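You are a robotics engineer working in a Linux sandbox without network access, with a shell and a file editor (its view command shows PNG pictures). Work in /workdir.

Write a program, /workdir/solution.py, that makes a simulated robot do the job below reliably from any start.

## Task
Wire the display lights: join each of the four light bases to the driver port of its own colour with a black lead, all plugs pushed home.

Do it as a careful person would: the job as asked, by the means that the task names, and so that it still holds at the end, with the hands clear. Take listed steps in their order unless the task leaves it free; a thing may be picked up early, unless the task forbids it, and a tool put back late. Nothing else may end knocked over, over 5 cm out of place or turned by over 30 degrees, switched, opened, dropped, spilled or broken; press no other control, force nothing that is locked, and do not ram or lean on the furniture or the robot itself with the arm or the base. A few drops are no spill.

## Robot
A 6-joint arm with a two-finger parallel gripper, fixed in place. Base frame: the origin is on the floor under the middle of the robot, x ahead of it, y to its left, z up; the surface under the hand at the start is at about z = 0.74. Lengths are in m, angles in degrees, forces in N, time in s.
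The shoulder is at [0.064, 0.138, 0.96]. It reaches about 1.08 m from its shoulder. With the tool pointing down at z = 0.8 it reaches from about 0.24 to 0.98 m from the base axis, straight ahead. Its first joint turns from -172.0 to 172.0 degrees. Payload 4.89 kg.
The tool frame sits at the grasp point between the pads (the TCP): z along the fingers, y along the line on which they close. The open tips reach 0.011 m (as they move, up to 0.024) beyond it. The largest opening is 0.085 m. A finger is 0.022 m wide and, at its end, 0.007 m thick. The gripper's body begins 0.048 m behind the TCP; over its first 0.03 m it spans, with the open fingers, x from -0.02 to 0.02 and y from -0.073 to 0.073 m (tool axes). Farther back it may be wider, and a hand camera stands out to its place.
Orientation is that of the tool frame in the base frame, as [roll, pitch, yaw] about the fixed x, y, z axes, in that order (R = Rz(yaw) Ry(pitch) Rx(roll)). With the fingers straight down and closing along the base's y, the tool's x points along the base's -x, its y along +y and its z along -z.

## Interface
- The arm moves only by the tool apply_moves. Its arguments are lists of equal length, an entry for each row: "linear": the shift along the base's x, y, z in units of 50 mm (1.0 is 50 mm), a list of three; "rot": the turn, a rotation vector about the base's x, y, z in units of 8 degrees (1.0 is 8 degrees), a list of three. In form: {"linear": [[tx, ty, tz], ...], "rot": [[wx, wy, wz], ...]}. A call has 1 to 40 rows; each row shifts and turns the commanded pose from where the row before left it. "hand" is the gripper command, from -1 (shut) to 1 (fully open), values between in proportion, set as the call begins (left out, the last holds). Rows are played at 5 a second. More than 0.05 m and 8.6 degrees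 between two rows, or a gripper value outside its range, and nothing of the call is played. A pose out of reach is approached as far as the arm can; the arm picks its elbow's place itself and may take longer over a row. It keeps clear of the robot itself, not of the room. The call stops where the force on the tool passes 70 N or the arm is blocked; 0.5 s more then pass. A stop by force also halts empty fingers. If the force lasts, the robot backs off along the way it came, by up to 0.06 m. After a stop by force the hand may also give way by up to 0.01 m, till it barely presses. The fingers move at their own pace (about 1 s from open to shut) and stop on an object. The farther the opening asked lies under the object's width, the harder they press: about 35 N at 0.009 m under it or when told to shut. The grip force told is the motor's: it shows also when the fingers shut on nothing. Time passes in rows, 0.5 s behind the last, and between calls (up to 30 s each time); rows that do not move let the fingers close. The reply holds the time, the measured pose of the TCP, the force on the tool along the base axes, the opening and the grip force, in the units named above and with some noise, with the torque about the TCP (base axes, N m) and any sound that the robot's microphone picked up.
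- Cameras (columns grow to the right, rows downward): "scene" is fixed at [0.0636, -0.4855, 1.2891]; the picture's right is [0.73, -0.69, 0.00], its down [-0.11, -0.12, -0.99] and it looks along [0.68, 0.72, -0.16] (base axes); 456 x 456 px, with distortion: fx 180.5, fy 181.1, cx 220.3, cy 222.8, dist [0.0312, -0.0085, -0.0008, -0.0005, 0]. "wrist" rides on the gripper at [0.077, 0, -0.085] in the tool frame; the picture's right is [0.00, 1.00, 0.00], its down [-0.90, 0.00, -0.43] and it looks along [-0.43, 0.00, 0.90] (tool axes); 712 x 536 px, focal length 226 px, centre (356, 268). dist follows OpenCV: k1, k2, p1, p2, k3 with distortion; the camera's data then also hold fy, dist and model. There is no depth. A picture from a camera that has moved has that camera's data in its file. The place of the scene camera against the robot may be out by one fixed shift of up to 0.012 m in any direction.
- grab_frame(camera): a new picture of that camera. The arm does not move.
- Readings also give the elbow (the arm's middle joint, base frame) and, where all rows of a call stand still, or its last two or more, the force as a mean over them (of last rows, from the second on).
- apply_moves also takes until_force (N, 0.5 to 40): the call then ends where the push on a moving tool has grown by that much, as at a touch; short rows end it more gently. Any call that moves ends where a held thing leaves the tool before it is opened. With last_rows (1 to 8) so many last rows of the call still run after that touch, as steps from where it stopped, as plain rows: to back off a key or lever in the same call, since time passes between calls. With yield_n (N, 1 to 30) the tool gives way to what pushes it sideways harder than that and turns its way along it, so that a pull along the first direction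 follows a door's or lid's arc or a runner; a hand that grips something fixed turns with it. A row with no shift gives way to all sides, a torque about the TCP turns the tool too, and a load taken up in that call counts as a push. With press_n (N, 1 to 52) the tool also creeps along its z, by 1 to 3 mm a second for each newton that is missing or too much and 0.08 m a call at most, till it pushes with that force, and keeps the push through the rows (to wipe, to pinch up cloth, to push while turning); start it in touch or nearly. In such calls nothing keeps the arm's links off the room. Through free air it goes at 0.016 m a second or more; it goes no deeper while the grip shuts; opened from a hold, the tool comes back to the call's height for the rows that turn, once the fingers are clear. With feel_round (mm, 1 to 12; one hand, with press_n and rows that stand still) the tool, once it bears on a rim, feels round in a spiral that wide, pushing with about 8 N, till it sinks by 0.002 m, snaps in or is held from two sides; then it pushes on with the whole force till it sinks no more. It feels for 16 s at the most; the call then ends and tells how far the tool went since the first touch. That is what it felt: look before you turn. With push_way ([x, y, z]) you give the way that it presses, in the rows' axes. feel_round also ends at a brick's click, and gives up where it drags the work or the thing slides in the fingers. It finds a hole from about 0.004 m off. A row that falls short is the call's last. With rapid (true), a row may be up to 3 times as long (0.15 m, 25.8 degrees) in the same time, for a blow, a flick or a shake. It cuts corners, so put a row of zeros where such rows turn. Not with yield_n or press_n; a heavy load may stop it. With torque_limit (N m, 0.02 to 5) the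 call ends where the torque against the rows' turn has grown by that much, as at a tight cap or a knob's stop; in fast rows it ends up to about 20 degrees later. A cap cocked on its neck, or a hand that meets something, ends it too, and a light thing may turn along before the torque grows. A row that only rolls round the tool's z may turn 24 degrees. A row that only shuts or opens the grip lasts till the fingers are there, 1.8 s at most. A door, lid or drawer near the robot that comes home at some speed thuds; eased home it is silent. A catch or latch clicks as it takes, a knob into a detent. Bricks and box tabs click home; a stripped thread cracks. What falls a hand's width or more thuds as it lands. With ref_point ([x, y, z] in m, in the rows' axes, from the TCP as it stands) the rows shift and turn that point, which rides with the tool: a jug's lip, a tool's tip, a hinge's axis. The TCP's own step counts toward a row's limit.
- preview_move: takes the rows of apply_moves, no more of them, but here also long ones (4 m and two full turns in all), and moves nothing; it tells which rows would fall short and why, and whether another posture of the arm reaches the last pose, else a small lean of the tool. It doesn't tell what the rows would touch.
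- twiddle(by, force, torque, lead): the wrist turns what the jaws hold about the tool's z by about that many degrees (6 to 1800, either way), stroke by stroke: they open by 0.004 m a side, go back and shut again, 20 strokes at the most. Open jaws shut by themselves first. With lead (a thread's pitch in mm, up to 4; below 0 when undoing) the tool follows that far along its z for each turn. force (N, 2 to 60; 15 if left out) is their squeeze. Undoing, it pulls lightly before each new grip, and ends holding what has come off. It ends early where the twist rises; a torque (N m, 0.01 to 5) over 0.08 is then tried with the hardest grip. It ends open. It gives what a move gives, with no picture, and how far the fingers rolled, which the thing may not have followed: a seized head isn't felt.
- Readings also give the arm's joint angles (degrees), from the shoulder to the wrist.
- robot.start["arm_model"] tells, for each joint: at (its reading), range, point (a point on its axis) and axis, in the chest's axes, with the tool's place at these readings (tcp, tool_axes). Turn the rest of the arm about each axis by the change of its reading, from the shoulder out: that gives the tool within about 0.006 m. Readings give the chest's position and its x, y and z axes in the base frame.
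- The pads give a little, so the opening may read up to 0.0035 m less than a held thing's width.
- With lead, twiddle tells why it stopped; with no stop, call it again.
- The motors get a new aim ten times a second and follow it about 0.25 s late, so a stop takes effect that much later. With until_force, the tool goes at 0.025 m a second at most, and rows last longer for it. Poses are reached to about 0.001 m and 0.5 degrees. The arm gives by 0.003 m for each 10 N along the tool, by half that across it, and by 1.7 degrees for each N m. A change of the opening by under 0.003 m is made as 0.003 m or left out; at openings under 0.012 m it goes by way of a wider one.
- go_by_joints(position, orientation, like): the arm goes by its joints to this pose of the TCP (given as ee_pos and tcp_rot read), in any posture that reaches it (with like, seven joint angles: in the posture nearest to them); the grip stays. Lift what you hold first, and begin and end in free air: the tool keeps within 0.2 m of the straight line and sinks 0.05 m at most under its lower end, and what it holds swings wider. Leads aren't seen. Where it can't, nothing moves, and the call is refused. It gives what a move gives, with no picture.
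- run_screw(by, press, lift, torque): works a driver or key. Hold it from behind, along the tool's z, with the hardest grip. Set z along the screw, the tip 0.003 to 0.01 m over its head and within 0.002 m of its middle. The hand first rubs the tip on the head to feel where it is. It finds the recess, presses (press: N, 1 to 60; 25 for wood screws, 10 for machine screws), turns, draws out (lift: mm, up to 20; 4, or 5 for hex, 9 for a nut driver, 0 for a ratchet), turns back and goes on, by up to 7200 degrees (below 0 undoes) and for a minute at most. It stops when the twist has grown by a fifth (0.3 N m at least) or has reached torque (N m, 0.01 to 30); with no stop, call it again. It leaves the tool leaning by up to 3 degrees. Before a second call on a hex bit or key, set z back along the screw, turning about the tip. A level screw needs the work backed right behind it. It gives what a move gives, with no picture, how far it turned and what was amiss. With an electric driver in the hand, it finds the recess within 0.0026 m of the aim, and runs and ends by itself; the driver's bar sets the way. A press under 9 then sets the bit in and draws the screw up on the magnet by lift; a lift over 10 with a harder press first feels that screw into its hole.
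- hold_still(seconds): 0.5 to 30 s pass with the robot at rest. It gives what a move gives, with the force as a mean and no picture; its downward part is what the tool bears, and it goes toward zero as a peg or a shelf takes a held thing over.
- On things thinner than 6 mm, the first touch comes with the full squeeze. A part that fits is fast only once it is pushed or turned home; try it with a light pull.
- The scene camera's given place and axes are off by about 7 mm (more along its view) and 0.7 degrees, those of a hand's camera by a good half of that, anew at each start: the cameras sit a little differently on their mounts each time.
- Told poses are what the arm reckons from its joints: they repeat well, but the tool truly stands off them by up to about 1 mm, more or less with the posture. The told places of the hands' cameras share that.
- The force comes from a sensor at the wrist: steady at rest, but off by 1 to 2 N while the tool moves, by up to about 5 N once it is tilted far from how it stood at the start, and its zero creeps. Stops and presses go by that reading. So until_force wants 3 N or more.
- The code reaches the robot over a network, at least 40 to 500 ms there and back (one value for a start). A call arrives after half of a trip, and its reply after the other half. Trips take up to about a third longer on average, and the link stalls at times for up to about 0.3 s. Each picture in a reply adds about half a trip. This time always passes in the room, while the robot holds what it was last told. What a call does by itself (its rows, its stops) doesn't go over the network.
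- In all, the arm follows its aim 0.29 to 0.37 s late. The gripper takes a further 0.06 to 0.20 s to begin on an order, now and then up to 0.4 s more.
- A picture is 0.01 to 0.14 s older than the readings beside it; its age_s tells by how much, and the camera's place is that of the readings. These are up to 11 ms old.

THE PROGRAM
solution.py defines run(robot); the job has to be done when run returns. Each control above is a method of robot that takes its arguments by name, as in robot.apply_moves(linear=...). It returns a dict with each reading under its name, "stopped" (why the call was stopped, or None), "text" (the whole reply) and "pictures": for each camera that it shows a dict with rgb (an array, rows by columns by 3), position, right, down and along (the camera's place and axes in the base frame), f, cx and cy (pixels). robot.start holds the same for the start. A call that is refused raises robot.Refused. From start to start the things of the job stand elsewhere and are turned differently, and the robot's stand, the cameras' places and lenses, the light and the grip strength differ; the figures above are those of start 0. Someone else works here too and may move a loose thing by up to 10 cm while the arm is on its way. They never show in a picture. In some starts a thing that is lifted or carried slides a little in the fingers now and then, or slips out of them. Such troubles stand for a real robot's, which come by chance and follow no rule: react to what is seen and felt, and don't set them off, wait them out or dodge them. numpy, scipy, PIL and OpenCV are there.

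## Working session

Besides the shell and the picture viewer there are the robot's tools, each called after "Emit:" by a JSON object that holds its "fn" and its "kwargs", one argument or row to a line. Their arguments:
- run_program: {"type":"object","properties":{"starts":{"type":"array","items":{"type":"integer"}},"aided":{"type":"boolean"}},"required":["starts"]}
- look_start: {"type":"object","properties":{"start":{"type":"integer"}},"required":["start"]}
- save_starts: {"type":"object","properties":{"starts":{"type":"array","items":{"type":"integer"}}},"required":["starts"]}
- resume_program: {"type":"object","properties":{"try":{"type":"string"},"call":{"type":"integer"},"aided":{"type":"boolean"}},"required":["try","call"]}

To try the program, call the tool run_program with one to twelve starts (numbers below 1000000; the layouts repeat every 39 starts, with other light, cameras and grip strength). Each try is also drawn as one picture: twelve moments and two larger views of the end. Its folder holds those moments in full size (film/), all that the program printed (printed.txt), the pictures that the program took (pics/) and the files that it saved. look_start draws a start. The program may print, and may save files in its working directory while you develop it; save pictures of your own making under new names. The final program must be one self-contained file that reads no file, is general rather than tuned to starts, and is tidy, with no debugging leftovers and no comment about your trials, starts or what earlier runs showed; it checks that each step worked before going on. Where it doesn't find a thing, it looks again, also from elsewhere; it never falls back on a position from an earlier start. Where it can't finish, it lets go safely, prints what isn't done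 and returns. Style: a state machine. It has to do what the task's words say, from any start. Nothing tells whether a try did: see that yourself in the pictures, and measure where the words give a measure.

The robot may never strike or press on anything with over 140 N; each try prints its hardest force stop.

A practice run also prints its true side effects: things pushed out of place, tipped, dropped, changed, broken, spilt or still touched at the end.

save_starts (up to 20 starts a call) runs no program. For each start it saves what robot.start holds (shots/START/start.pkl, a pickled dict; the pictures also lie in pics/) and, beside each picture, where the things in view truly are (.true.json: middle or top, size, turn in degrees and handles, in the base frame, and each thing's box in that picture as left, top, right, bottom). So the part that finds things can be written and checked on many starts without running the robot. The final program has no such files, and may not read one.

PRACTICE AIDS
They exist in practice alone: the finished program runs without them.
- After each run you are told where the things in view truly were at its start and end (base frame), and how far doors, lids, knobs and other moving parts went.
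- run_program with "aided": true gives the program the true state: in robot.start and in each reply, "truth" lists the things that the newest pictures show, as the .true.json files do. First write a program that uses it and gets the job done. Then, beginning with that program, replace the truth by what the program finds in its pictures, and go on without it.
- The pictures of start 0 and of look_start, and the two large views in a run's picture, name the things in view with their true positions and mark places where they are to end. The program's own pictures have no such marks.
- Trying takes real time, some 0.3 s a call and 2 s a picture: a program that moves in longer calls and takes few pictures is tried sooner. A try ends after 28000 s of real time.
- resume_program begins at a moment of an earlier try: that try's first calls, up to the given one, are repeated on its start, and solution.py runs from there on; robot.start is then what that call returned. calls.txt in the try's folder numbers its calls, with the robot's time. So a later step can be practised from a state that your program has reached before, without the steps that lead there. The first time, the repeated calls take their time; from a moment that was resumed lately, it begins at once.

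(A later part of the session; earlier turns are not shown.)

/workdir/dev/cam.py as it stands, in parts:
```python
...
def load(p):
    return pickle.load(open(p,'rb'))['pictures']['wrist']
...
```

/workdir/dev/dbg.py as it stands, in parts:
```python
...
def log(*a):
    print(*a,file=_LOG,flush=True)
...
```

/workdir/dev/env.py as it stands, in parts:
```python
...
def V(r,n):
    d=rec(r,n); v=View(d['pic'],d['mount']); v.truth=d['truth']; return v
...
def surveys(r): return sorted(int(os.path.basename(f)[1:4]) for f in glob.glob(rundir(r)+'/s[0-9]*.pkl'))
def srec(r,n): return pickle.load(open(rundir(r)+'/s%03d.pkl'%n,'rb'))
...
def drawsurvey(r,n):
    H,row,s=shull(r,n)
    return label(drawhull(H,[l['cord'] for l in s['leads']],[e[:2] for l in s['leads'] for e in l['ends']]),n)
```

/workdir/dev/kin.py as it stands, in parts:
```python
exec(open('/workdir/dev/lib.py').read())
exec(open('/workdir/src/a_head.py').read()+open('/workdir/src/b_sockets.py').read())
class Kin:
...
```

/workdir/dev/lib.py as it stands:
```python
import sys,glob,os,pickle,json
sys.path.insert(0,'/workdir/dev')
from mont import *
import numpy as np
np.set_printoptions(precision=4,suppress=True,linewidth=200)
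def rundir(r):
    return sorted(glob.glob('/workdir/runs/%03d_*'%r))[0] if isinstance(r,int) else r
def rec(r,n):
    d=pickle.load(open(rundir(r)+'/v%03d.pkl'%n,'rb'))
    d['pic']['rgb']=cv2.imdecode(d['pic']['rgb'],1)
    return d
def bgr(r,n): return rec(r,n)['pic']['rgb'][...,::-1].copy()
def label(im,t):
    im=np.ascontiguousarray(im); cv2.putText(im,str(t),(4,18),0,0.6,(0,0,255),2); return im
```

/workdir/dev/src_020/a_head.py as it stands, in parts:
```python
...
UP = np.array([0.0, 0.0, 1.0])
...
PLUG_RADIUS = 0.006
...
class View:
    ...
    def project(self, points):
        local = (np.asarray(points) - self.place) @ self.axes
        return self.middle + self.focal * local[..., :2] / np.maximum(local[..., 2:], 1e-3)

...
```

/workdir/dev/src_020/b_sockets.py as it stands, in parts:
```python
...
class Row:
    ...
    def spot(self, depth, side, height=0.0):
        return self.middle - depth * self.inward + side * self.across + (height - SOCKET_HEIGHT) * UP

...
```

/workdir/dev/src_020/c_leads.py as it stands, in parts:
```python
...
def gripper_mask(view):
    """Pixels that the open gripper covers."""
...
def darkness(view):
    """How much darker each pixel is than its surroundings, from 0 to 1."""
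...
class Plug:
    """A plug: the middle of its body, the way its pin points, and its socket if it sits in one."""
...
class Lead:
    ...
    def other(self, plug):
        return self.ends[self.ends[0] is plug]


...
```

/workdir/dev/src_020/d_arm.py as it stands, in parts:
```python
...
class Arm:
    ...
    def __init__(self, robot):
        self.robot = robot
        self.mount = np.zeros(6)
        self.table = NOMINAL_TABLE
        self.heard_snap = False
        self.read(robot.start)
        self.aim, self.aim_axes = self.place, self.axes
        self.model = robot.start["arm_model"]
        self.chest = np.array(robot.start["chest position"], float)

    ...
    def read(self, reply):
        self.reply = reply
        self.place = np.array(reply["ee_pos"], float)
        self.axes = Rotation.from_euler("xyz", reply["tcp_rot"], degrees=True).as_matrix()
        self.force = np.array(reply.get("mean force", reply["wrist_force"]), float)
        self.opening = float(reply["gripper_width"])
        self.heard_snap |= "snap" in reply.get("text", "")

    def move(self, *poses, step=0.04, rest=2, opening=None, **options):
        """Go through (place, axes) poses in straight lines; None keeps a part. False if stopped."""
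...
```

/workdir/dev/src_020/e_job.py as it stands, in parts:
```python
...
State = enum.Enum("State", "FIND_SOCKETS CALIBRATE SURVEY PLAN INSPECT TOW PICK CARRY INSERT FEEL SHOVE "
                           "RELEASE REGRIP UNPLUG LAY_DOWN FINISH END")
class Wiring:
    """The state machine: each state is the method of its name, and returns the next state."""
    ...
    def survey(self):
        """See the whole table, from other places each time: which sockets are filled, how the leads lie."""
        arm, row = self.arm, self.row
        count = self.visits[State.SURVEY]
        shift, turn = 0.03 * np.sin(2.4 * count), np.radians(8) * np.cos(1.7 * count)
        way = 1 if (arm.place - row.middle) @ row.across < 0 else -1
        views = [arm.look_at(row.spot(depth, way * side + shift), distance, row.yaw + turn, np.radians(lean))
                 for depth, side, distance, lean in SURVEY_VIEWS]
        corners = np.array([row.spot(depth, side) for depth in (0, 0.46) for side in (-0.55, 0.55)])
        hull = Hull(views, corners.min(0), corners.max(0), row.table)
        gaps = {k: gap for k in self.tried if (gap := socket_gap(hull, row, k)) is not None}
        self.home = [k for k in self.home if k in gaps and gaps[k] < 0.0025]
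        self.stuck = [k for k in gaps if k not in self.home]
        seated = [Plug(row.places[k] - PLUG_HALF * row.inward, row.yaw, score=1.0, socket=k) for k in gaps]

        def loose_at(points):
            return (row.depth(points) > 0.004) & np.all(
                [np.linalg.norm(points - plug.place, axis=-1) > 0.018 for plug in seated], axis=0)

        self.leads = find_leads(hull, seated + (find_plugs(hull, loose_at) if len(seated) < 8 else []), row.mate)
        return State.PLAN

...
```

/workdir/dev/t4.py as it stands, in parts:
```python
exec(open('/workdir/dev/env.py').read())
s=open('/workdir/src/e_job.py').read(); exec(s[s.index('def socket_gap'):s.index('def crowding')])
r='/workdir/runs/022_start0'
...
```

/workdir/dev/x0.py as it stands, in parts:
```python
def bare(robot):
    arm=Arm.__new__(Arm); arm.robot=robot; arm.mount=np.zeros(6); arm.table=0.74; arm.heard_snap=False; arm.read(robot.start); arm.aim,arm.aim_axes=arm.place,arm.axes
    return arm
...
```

View /workdir/dev/v.png

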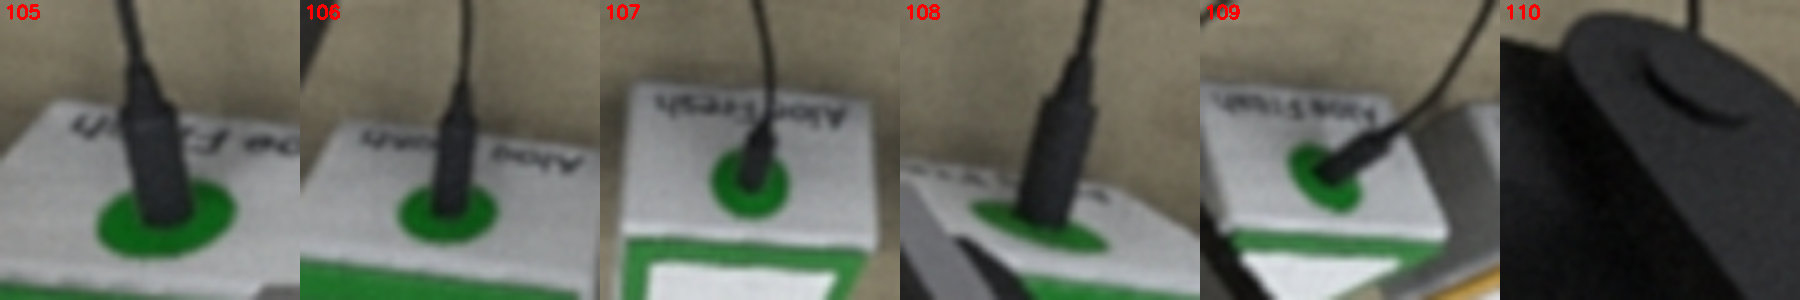

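```bash
cd /workdir && python3 - <<'E'
def sub(f,a,b,n=1):
    s=open(f).read()
    assert s.count(a)==n,(f,a,s.count(a))
    open(f,'w').write(s.replace(a,b))
A,C,D,E='src/a_head.py','src/c_leads.py','src/d_arm.py','src/e_job.py'
sub(D,"""        self.heard_snap |= "snap" in reply.get("text", "")
""","""        self.heard_snap |= "snap" in reply.get("text", "")
        self.heard_pop |= "pop" in reply.get("text", "")
""")
sub(D,"""        self.heard_snap = False
""","""        self.heard_snap = self.heard_pop = False       # a plug going home, a plug coming out
""")
sub(E,"""        self.home = [k for k in self.home if k in gaps and gaps[k] < 0.0025]
""","""        self.home = [k for k in self.home if k in gaps and gaps[k] < (0.0025 if arm.heard_pop else 0.0045)]
        arm.heard_pop = False
""")
sub('dev/x0.py',"arm.heard_snap=False;","arm.heard_snap=arm.heard_pop=False;")
E
cat > dev/f2.py <<'E'

# fault injection
FAULTS={1:'turn',4:'near',6:'far'}
_P=[0]; _W=[0]
_pick=Wiring.pick; _carry=Wiring.carry; _plan=Wiring.plan
def pick(w):
    _P[0]+=1; log('FAULT',FAULTS.get(_P[0])); return _pick(w)
def plan(w):
    r=_plan(w)
    fresh=[l for l in w.leads if len(l.loose)==2]
    if r==State.INSPECT and len(w.home)==5 and fresh and not _W[0]:
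        log('FAULT wrong'); w.lead=fresh[0]; w.plug=min(w.lead.ends,key=lambda p:np.linalg.norm(p.place-w.row.places[w.socket]))
    if len(w.home)==6: _W[0]=1
    return r
def carry(w):
    f=FAULTS.get(_P[0]); row=w.row; side=(w.resting.place-row.middle)@row.across
    if f:
        if f=='turn': w.resting=Plug(row.spot(0.24,side,PLUG_RADIUS),np.radians(140)*(1 if (w.lead.other(w.lead.ends[0]).place+w.lead.ends[0].place-2*w.resting.place)[1]<0 else -1))
        if f=='near': w.resting=Plug(row.spot(0.028,side,PLUG_RADIUS),np.radians(15))
        if f=='far': w.resting=Plug(row.spot(0.30,side,PLUG_RADIUS),np.radians(70))
        w.arm.move((w.arm.aim+0.065*UP,None),step=0.008); return State.LAY_DOWN
    return _carry(w)
Wiring.pick,Wiring.carry,Wiring.plan=pick,carry,plan
MOST_ROUNDS=26
E
dev/build.sh dev/f2.py; rm -rf runs/*/pics; grep -h -o "'heard[^']*'" runs/*/log.txt | sort | uniq -c
```

```text
built
      2 'heard: pop'
    356 'heard: snap'
      2 'heard: thud'
```

Emit:
{"fn": "run_program", "kwargs": {
  "starts": [11,17,33,15],
  "aided": true
}}

```text
start 11: the program ran to its end; ended at 1552 s after 721 calls; force stops 0; side effects: none; picture: runs/023_start11/film.png
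truly, at the start (base frame, m): black lead middle [0.709, 0.491, 0.742]; lead plug middle [0.814, 0.559, 0.746], turned -87.0 degrees; lead plug middle [0.821, 0.435, 0.746], turned -87.0 degrees; black lead middle [0.675, 0.318, 0.742]; lead plug middle [0.8, 0.33, 0.746], turned -114.0 degrees; lead plug middle [0.749, 0.217, 0.746], turned -114.0 degrees; black lead middle [0.687, 0.093, 0.743]; lead plug middle [0.782, 0.175, 0.746], turned -78.0 degrees; lead plug middle [0.807, 0.053, 0.746], turned -80.0 degrees; black lead middle [0.696, 0.074, 0.742]; lead plug middle [0.803, 0.008, 0.746], turned -91.0 degrees
truly, at the end (base frame, m): black lead middle [0.759, 0.377, 0.758]; lead plug middle [0.855, 0.49, 0.779], turned -90.0 degrees; lead plug middle [0.855, 0.263, 0.78], turned -91.0 degrees; black lead middle [0.754, 0.272, 0.758]; lead plug middle [0.854, 0.37, 0.78], turned -90.0 degrees; lead plug middle [0.856, 0.179, 0.78], turned -90.0 degrees; black lead middle [0.763, 0.143, 0.759]; lead plug middle [0.855, 0.221, 0.78], turned -90.0 degrees; lead plug middle [0.854, 0.03, 0.779], turned -89.0 degrees; black lead middle [0.76, 0.024, 0.758]; lead plug middle [0.856, 0.137, 0.78], turned -90.0 degrees; lead plug middle [0.855, -0.09, 0.78], turned -91.0 degrees
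All four leads are plugged in.

start 17: the program ran to its end; ended at 1581 s after 768 calls; force stops 0; side effects: none; picture: runs/023_start17/film.png
truly, at the start (base frame, m): black lead middle [0.582, 0.304, 0.743]; lead plug middle [0.66, 0.401, 0.746], turned -67.0 degrees; lead plug middle [0.707, 0.289, 0.746], turned -73.0 degrees; black lead middle [0.642, 0.299, 0.742]; lead plug middle [0.744, 0.37, 0.746], turned -85.0 degrees; lead plug middle [0.756, 0.246, 0.746], turned -84.0 degrees; black lead middle [0.648, 0.121, 0.742]; lead plug middle [0.746, 0.199, 0.746], turned -81.0 degrees; lead plug middle [0.765, 0.077, 0.746], turned -81.0 degrees; black lead middle [0.637, -0.099, 0.742]; lead plug middle [0.725, -0.01, 0.746], turned -74.0 degrees; lead plug middle [0.759, -0.129, 0.746], turned -74.0 degrees
truly, at the end (base frame, m): black lead middle [0.633, 0.463, 0.752]; lead plug middle [0.804, 0.489, 0.78], turned -88.0 degrees; lead plug middle [0.572, 0.377, 0.746], turned 1.0 degrees; black lead middle [0.704, 0.276, 0.758]; lead plug middle [0.805, 0.37, 0.78], turned -90.0 degrees; lead plug middle [0.805, 0.179, 0.78], turned -90.0 degrees; black lead middle [0.704, 0.127, 0.759]; lead plug middle [0.805, 0.221, 0.779], turned -90.0 degrees; lead plug middle [0.806, 0.03, 0.78], turned -90.0 degrees; black lead middle [0.646, 0.156, 0.743]; lead plug middle [0.723, 0.291, 0.746], turned -72.0 degrees; lead plug middle [0.73, -0.01, 0.746], turned -151.0 degrees
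Not done: only 5 of the 8 plugs are home.

start 33: the program ran to its end; ended at 1375 s after 662 calls; force stops 0; side effects: none; picture: runs/023_start33/film.png
truly, at the start (base frame, m): black lead middle [0.657, 0.453, 0.742]; lead plug middle [0.74, 0.548, 0.746], turned -71.0 degrees; lead plug middle [0.78, 0.43, 0.746], turned -71.0 degrees; black lead middle [0.65, 0.267, 0.742]; lead plug middle [0.726, 0.367, 0.746], turned -66.0 degrees; lead plug middle [0.775, 0.254, 0.746], turned -66.0 degrees; black lead middle [0.686, 0.088, 0.742]; lead plug middle [0.808, 0.059, 0.746], turned -74.0 degrees; black lead middle [0.637, -0.023, 0.743]; lead plug middle [0.762, -0.039, 0.746], turned -68.0 degrees
truly, at the end (base frame, m): black lead middle [0.759, 0.378, 0.761]; lead plug middle [0.855, 0.49, 0.78], turned -90.0 degrees; lead plug middle [0.855, 0.263, 0.78], turned -91.0 degrees; black lead middle [0.756, 0.283, 0.76]; lead plug middle [0.855, 0.37, 0.78], turned -90.0 degrees; lead plug middle [0.855, 0.179, 0.78], turned -89.0 degrees; black lead middle [0.754, 0.124, 0.757]; lead plug middle [0.855, 0.221, 0.78], turned -89.0 degrees; lead plug middle [0.855, 0.03, 0.78], turned -90.0 degrees; black lead middle [0.76, 0.026, 0.759]; lead plug middle [0.855, 0.137, 0.779], turned -89.0 degrees; lead plug middle [0.855, -0.09, 0.78], turned -89.0 degrees
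All four leads are plugged in.

start 15: the program ran to its end; ended at 1655 s after 807 calls; force stops 0; side effects: none; picture: runs/023_start15/film.png
truly, at the start (base frame, m): black lead middle [0.609, 0.377, 0.742]; lead plug middle [0.704, 0.459, 0.746], turned -79.0 degrees; lead plug middle [0.728, 0.337, 0.746], turned -79.0 degrees; black lead middle [0.537, 0.171, 0.743]; lead plug middle [0.662, 0.178, 0.746], turned -116.0 degrees; lead plug middle [0.607, 0.067, 0.746], turned -117.0 degrees; black lead middle [0.559, 0.031, 0.742]; lead plug middle [0.678, -0.007, 0.746], turned -78.0 degrees; black lead middle [0.533, -0.066, 0.744]; lead plug middle [0.659, -0.061, 0.746], turned -116.0 degrees; lead plug middle [0.603, -0.172, 0.746], turned -118.0 degrees
truly, at the end (base frame, m): black lead middle [0.66, 0.327, 0.758]; lead plug middle [0.755, 0.44, 0.78], turned -90.0 degrees; lead plug middle [0.754, 0.213, 0.78], turned -90.0 degrees; black lead middle [0.659, 0.209, 0.758]; lead plug middle [0.756, 0.32, 0.78], turned -90.0 degrees; lead plug middle [0.755, 0.129, 0.78], turned -90.0 degrees; black lead middle [0.654, 0.075, 0.759]; lead plug middle [0.754, 0.171, 0.78], turned -90.0 degrees; lead plug middle [0.755, -0.02, 0.779], turned -90.0 degrees; black lead middle [0.66, -0.023, 0.759]; lead plug middle [0.755, 0.087, 0.78], turned -90.0 degrees; lead plug middle [0.754, -0.141, 0.78], turned -89.0 degrees
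All four leads are plugged in.
```

```bash
cd /workdir; python3 dev/rep.py 023 | cut -c1-400; grep "^FAULT\|^< \(SURVEY\|PLAN\|REGRIP\|TOW\|INSPECT\|CARRY [SL]\)" runs/023_start17/log.txt | sed 's/ cpu[0-9.]*//; s/ p-*[0-9]* s/ s/g; s/ kNone//g' | cut -c1-420 | tail -62 | head -40
```

```text
023_start11 FCsipLAYsipcnR sTOWsipcnR sipLAYsipcnR sipLAYsiTOWsiTOWsiTOWsipcnR siTOWsipcnR sipcnR sREGRIPUNPLUGLAYsipcnR sipcnR sipcnR send 
   off -1.0 grip 39.2 14/0.1 20/1.2 11/0.6 18/0.5 22/0.2 10/-0.2 10/1.1 21/0.3 10/0.4 leads 4444444444444444444 stops ['come_down', 'come_down'] ['heard: pop']
023_start15 FCsipLAYsiTOWsiTOWsipcnR sipcnR sipLAYsipcnR sipLAYsTOWsisiTOWsipcnR sipcnR siTOWsiTOWsiTOWsipcnR sREGRIPUNPLUGLAYsiTOWsipcnR sipcnR sipcnR send 
   off 0.9 grip 25.4 9/1.7 14/1.9 20/0.8 10/1.4 9/1.3 13/-0.4 22/-1.6 13/0.8 19/1.9 leads 44444444444444444444444 stops [] ['heard: pop']
023_start17 FCsipLAYsipcnR sipcnR sipLAYsipcnR sipLAYsTOWsTOWsisisiTOWsisisisisisisisipcnR sipcnR sTOWsTOWsipcnR sREGRIPUNPLUGLAYsTOWsTOWend 
   off 1.3 grip 31.9 8/0.9 8/1.0 13/2.6 12/2.9 9/0.3 13/1.5 leads 44444444444444444434444444 stops ['come_down', 'come_down', 'come_down', 'come_down', 'come_down'] ['heard: pop']
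023_start33 FCsipLAYsipcnR sipcnR sipLAYsiTOWsipcnR sipLAYsipcnR sipcnR siTOWsipcnR sREGRIPUNPLUGLAYsipcnR siTOWsipcnR sipcnR send 
   off 0.4 grip 35.0 16/0.8 21/-0.1 24/-0.2 16/0.5 15/0.0 16/1.5 14/0.6 18/1.4 19/0.9 leads 44444444444444444 stops [] ['heard: pop']
< SURVEY PLAN v80-86 home [6, 3, 7] stuck [] [(0.8070 0.1775 0.7811 y0 s1.00 k3) (0.8074 0.3689 0.7811 y0 s1.00 k6) c-21.9 m111.9] [(0.7262 -0.0112 0.7470 y15 s0.45) (0.7595 -0.1304 0.7472 y14 s0.42) c5.0 m85.0] [(0.7677 0.0752 0.7471 y32 s0.42) (0.5839 0.2028 0.7464 y97 s0.42) c5.0 m85.0] [(0.8076 0.4894 0.7811 y0 s1.00 k7) (0.5683 0.3234 0.7403 y-112 s0.24) c24.0 m2.0]
< PLAN TOW v87-86 (0.5683 0.3234 0.7403 y-112 s0.24) -> 5
< TOW SURVEY v87-86 (0.5683 0.3234 0.7403 y-112 s0.24) -> 5
< SURVEY PLAN v87-93 home [6, 3, 7] stuck [] [(0.8070 0.1775 0.7811 y0 s1.00 k3) (0.8074 0.3689 0.7811 y0 s1.00 k6) c-21.6 m111.6] [(0.7264 -0.0113 0.7466 y15 s0.44) (0.7600 -0.1306 0.7468 y15 s0.40) c5.7 m84.3] [(0.7677 0.0755 0.7468 y33 s0.41) (0.5839 0.2030 0.7463 y97 s0.39) c5.7 m84.3] [(0.8076 0.4894 0.7811 y0 s1.00 k7) (0.5733 0.3378 0.7416 y86 s0.25) c28.2 m1.1]
< PLAN INSPECT v94-93 (0.5733 0.3378 0.7416 y86 s0.25) -> 5
< INSPECT SURVEY v94-97 (0.5733 0.3378 0.7416 y86 s0.25) -> 5
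< SURVEY PLAN v98-104 home [6, 3, 7] stuck [] [(0.8070 0.1775 0.7811 y0 s1.00 k3) (0.8074 0.3689 0.7811 y0 s1.00 k6) c-20.5 m110.5] [(0.7676 0.0752 0.7467 y32 s0.41) (0.5840 0.2029 0.7463 y97 s0.40) c4.9 m85.1] [(0.7261 -0.0112 0.7468 y15 s0.44) (0.7601 -0.1304 0.7470 y16 s0.41) c5.4 m84.6] [(0.8076 0.4894 0.7811 y0 s1.00 k7) (0.5685 0.3283 0.7468 y-75 s0.14) c24.7 m14.3]
< PLAN INSPECT v105-104 (0.5685 0.3283 0.7468 y-75 s0.14) -> 5
< INSPECT SURVEY v105-108 (0.5685 0.3283 0.7468 y-75 s0.14) -> 5
< SURVEY PLAN v109-115 home [6, 3, 7] stuck [] [(0.8070 0.1775 0.7811 y0 s1.00 k3) (0.8074 0.3689 0.7811 y0 s1.00 k6) c-20.8 m110.8] [(0.7263 -0.0112 0.7467 y15 s0.46) (0.7600 -0.1306 0.7469 y13 s0.41) c5.4 m84.6] [(0.7678 0.0752 0.7469 y32 s0.43) (0.5842 0.2028 0.7460 y97 s0.42) c5.8 m84.2] [(0.8076 0.4894 0.7811 y0 s1.00 k7) (0.5663 0.3232 0.7373 y-85 s0.22) c23.3 m12.8]
< PLAN INSPECT v116-115 (0.5663 0.3232 0.7373 y-85 s0.22) -> 5
< INSPECT TOW v116-115 (0.5663 0.3232 0.7373 y-85 s0.22) -> 5
< TOW SURVEY v116-115 (0.5663 0.3232 0.7373 y-85 s0.22) -> 5
< SURVEY PLAN v116-122 home [6, 3, 7] stuck [] [(0.8070 0.1775 0.7811 y0 s1.00 k3) (0.8074 0.3689 0.7811 y0 s1.00 k6) c-21.8 m111.8] [(0.7262 -0.0113 0.7469 y16 s0.44) (0.7601 -0.1306 0.7470 y15 s0.42) c5.4 m84.6] [(0.7679 0.0753 0.7467 y32 s0.42) (0.5841 0.2030 0.7463 y97 s0.39) c5.6 m84.4] [(0.8076 0.4894 0.7811 y0 s1.00 k7) (0.5764 0.3789 0.7400 y90 s0.30) c28.9 m1.0]
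< PLAN INSPECT v123-122 (0.5764 0.3789 0.7400 y90 s0.30) -> 5
< INSPECT SURVEY v123-126 (0.5764 0.3789 0.7400 y90 s0.30) -> 5
< SURVEY PLAN v127-133 home [6, 3, 7] stuck [] [(0.8070 0.1775 0.7811 y0 s1.00 k3) (0.8074 0.3689 0.7811 y0 s1.00 k6) c-21.7 m111.7] [(0.5839 0.2030 0.7462 y96 s0.40) (0.7677 0.0753 0.7468 y33 s0.40) c5.0 m85.0] [(0.7262 -0.0113 0.7468 y15 s0.42) (0.7600 -0.1303 0.7471 y15 s0.39) c5.1 m84.9] [(0.8076 0.4894 0.7811 y0 s1.00 k7) (0.5758 0.3594 0.7442 y-99 s0.28) c21.9 m21.0]
< PLAN INSPECT v134-133 (0.5758 0.3594 0.7442 y-99 s0.28) -> 5
< INSPECT SURVEY v134-137 (0.5758 0.3594 0.7442 y-99 s0.28) -> 5
< SURVEY PLAN v138-144 home [6, 3, 7] stuck [] [(0.8070 0.1775 0.7811 y0 s1.00 k3) (0.8074 0.3689 0.7811 y0 s1.00 k6) c-22.6 m112.6] [(0.7677 0.0753 0.7470 y32 s0.42) (0.5840 0.2027 0.7464 y97 s0.42) c5.1 m84.9] [(0.7600 -0.1304 0.7467 y15 s0.43) (0.7262 -0.0112 0.7468 y16 s0.43) c6.0 m84.0] [(0.8076 0.4894 0.7811 y0 s1.00 k7) (0.5745 0.3606 0.7443 y-91 s0.26) c24.4 m13.2]
< PLAN INSPECT v145-144 (0.5745 0.3606 0.7443 y-91 s0.26) -> 5
< INSPECT SURVEY v145-148 (0.5745 0.3606 0.7443 y-91 s0.26) -> 5
< SURVEY PLAN v149-155 home [6, 3, 7] stuck [] [(0.8070 0.1775 0.7811 y0 s1.00 k3) (0.8074 0.3689 0.7811 y0 s1.00 k6) c-23.0 m113.0] [(0.7263 -0.0112 0.7467 y15 s0.44) (0.7602 -0.1304 0.7469 y14 s0.43) c5.0 m85.0] [(0.7679 0.0754 0.7470 y32 s0.42) (0.5842 0.2031 0.7463 y97 s0.40) c6.5 m83.5] [(0.8076 0.4894 0.7811 y0 s1.00 k7) (0.5768 0.3784 0.7417 y91 s0.31) c23.0 m20.7]
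< PLAN INSPECT v156-155 (0.5768 0.3784 0.7417 y91 s0.31) -> 5
< INSPECT SURVEY v156-159 (0.5768 0.3784 0.7417 y91 s0.31) -> 5
< SURVEY PLAN v160-166 home [6, 3, 7] stuck [] [(0.8070 0.1775 0.7811 y0 s1.00 k3) (0.8074 0.3689 0.7811 y0 s1.00 k6) c-20.9 m110.9] [(0.7263 -0.0113 0.7466 y15 s0.45) (0.7601 -0.1303 0.7469 y16 s0.39) c5.4 m84.6] [(0.7677 0.0753 0.7470 y32 s0.42) (0.5840 0.2030 0.7462 y97 s0.40) c5.6 m84.4] [(0.8076 0.4894 0.7811 y0 s1.00 k7) (0.5709 0.3659 0.7459 y-64 s0.16) c26.9 m0.5]
< PLAN INSPECT v167-166 (0.5709 0.3659 0.7459 y-64 s0.16) -> 5
< INSPECT SURVEY v167-170 (0.5709 0.3659 0.7459 y-64 s0.16) -> 5
< SURVEY PLAN v171-177 home [6, 3, 7] stuck [] [(0.8070 0.1775 0.7811 y0 s1.00 k3) (0.8074 0.3689 0.7811 y0 s1.00 k6) c-20.9 m110.9] [(0.7261 -0.0112 0.7471 y15 s0.45) (0.7602 -0.1304 0.7471 y14 s0.39) c5.2 m84.8] [(0.7678 0.0754 0.7468 y33 s0.41) (0.5840 0.2031 0.7462 y97 s0.41) c5.4 m84.6] [(0.8076 0.4894 0.7811 y0 s1.00 k7) (0.5764 0.3773 0.7404 y88 s0.31) c25.4 m64.6]
< PLAN INSPECT v178-177 (0.5764 0.3773 0.7404 y88 s0.31) -> 5
< INSPECT SURVEY v178-181 (0.5764 0.3773 0.7404 y88 s0.31) -> 5
< SURVEY PLAN v182-188 home [6, 3, 7] stuck [] [(0.8070 0.1775 0.7811 y0 s1.00 k3) (0.8074 0.3689 0.7811 y0 s1.00 k6) c-21.6 m111.6] [(0.7600 -0.1303 0.7472 y16 s0.43) (0.7265 -0.0113 0.7468 y16 s0.43) c5.4 m84.6] [(0.7679 0.0752 0.7470 y33 s0.42) (0.5839 0.2030 0.7463 y97 s0.41) c5.8 m84.2] [(0.8076 0.4894 0.7811 y0 s1.00 k7) (0.5764 0.3786 0.7420 y93 s0.32) c22.5 m67.5]
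< PLAN INSPECT v189-188 (0.5764 0.3786 0.7420 y93 s0.32) -> 5
< INSPECT SURVEY v189-192 (0.5764 0.3786 0.7420 y93 s0.32) -> 5
< SURVEY PLAN v193-199 home [6, 3, 7] stuck [] [(0.8070 0.1775 0.7811 y0 s1.00 k3) (0.8074 0.3689 0.7811 y0 s1.00 k6) c-21.9 m111.9] [(0.7265 -0.0114 0.7466 y15 s0.44) (0.7598 -0.1308 0.7468 y15 s0.42) c5.4 m84.6] [(0.7676 0.0750 0.7468 y32 s0.43) (0.5840 0.2028 0.7461 y97 s0.42) c5.8 m84.2]
< PLAN INSPECT v200-199 (0.5840 0.2028 0.7461 y97 s0.42) -> 4
< INSPECT PICK v200-203 (0.5842 0.2030 0.7471 y98 s0.00) -> 4
FAULT None
< SURVEY PLAN v204-210 home [6, 3, 7, 4] stuck [] [(0.8070 0.1775 0.7811 y0 s1.00 k3) (0.8074 0.3689 0.7811 y0 s1.00 k6) c-19.9 m41.2] [(0.7261 -0.0113 0.7470 y15 s0.44) (0.7599 -0.1304 0.7471 y15 s0.40) c4.9 m85.1] [(0.8071 0.2197 0.7811 y0 s1.00 k4) (0.7631 0.0774 0.7468 y4 s0.46) c7.8 m41.2] [(0.8076 0.4894 0.7811 y0 s1.00 k7) (0.5757 0.3597 0.7442 y-99 s0.27) c21.1 m8.6]
< PLAN INSPECT v211-210 (0.7631 0.0774 0.7468 y4 s0.46) -> 1
```

```bash
cd /workdir && cat > dev/t4.py <<'E'
exec(open('/workdir/dev/env.py').read())
r='/workdir/runs/023_start17'
P=np.array([0.572,0.377,0.746])
print([(t['centre'],t['yaw'],t['tilt']) for t in V(r,124).truth if t['name']=='lead plug'])
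ims=[]
for k in range(116,127):
    v=V(r,k); u=v.project(P).astype(int); im=bgr(r,k); im=cv2.copyMakeBorder(im,60,60,60,60,0)
    d=cv2.copyMakeBorder(cv2.cvtColor(np.uint8(255*darkness(v)*~gripper_mask(v)),8),60,60,60,60,0)
    if (u<0).any() or u[0]>711 or u[1]>535: continue
    c=np.vstack([cv2.resize(i[u[1]+10:u[1]+110,u[0]+10:u[0]+110],None,fx=2,fy=2,interpolation=cv2.INTER_CUBIC) for i in (im,d)]); ims.append(label(c,k))
top=drawsurvey(r,116)
row=np.hstack(ims); W=max(row.shape[1],top.shape[1])
pad=lambda i:cv2.copyMakeBorder(i,0,0,0,W-i.shape[1],0)
cv2.imwrite('/workdir/dev/v.png',np.vstack([pad(row),pad(top)]))
E
python3 dev/t4.py
```

```text
[([0.571, 0.377, 0.746], -2.0, 90), ([0.805, 0.37, 0.78], -90.0, 91), ([0.583, 0.204, 0.746], 7.0, 90), ([0.766, 0.077, 0.746], -57.0, 90), ([0.725, -0.01, 0.746], -74.0, 90), ([0.759, -0.129, 0.746], -74.0, 90)]
```

View /workdir/dev/v.png

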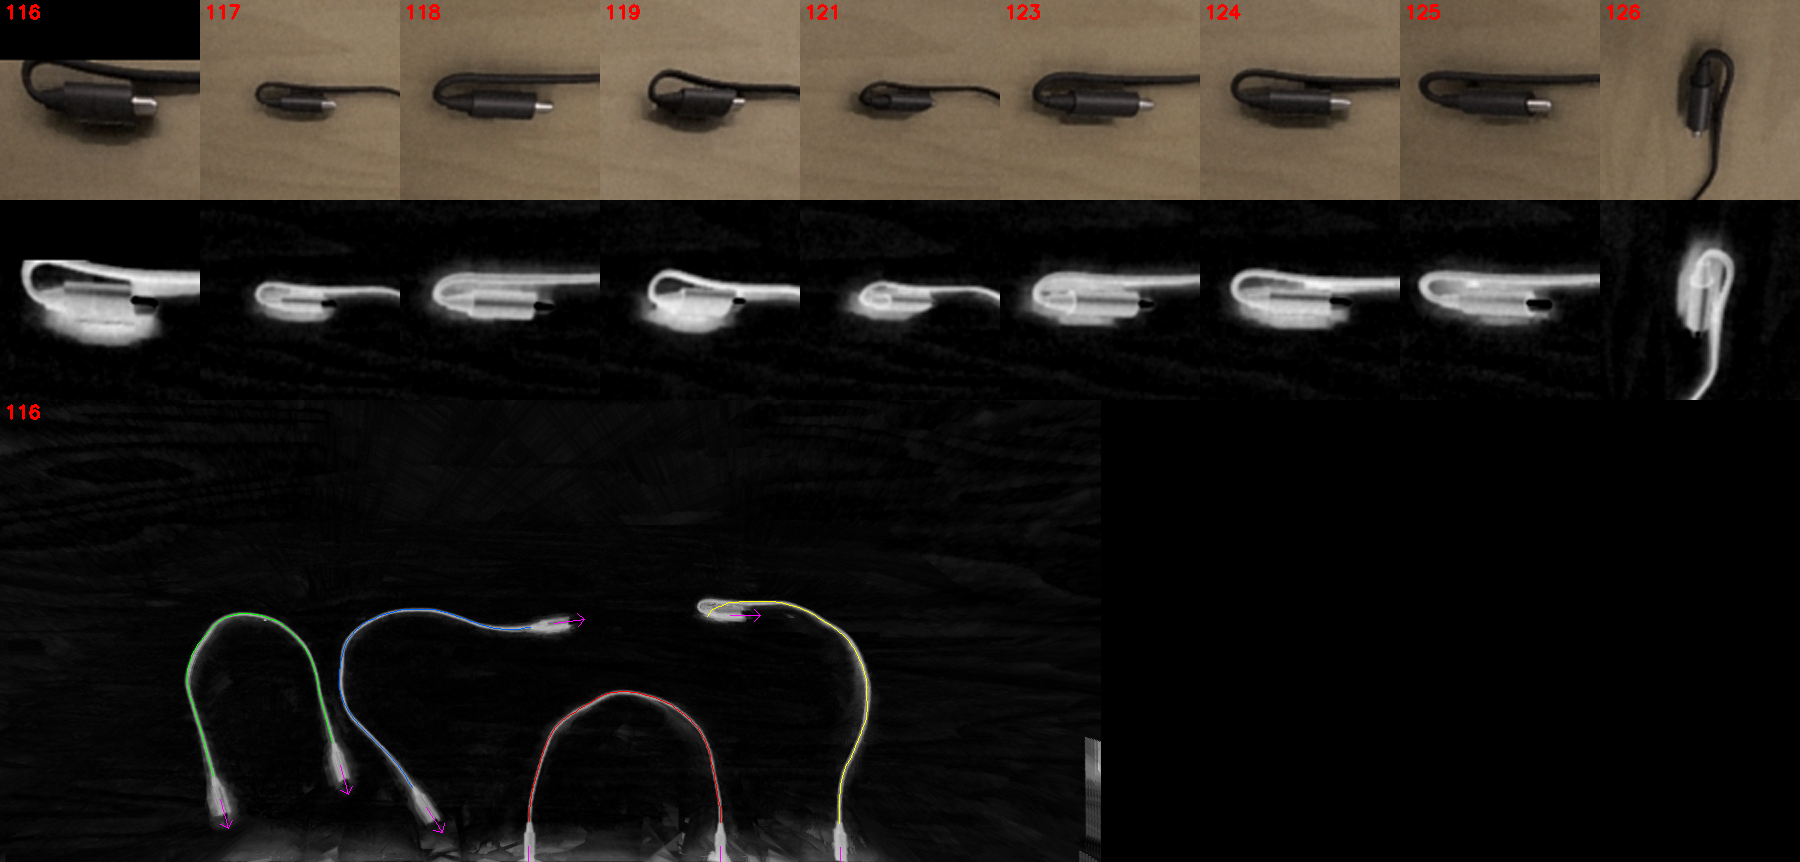

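```bash
cd /workdir; ls shots | tr '\n' ' '; cat > dev/t5.py <<'E'
exec(open('/workdir/dev/env.py').read())
for r in sorted(glob.glob('/workdir/runs/01[34]*')+glob.glob('/workdir/runs/02[0-3]*')):
    st=int(r.split('start')[1]); fs=[f for k in os.listdir('/workdir/shots') if int(k)%39==st%39 for f in glob.glob('/workdir/shots/%s/pics/*.true.json'%k)]
    T=np.array([t['centre'] for f in fs for t in json.load(open(f))['things'] if t['name']=='lead plug'])
    s=srec(r,surveys(r)[0]); P=np.array([e[0] for l in s['leads'] for e in l['ends']])
    if not len(T): print(r,'no shot'); continue
    d=np.linalg.norm(T[:,None,:2]-P[None,:,:2],axis=2).min(1)
    if d.max()>0.006: print(r[-12:],np.round(d*1000))
E
python3 dev/t5.py
```

```text
0 1 10 11 12 13 14 15 16 17 18 19 2 20 21 22 23 24 25 26 27 28 29 3 30 31 32 33 34 35 36 37 38 4 5 6 7 8 9 021_start262 [ 1. 17.  1.  0.  0.  1.  1.  1.  1. 17.  1.  0.  0.  1.  1.  1.]
/022_start38 [ 2.  2.  1.  1.  1.  2.  2. 35.  2.  2.  1.  1.  1.  2.  2. 35.]
```

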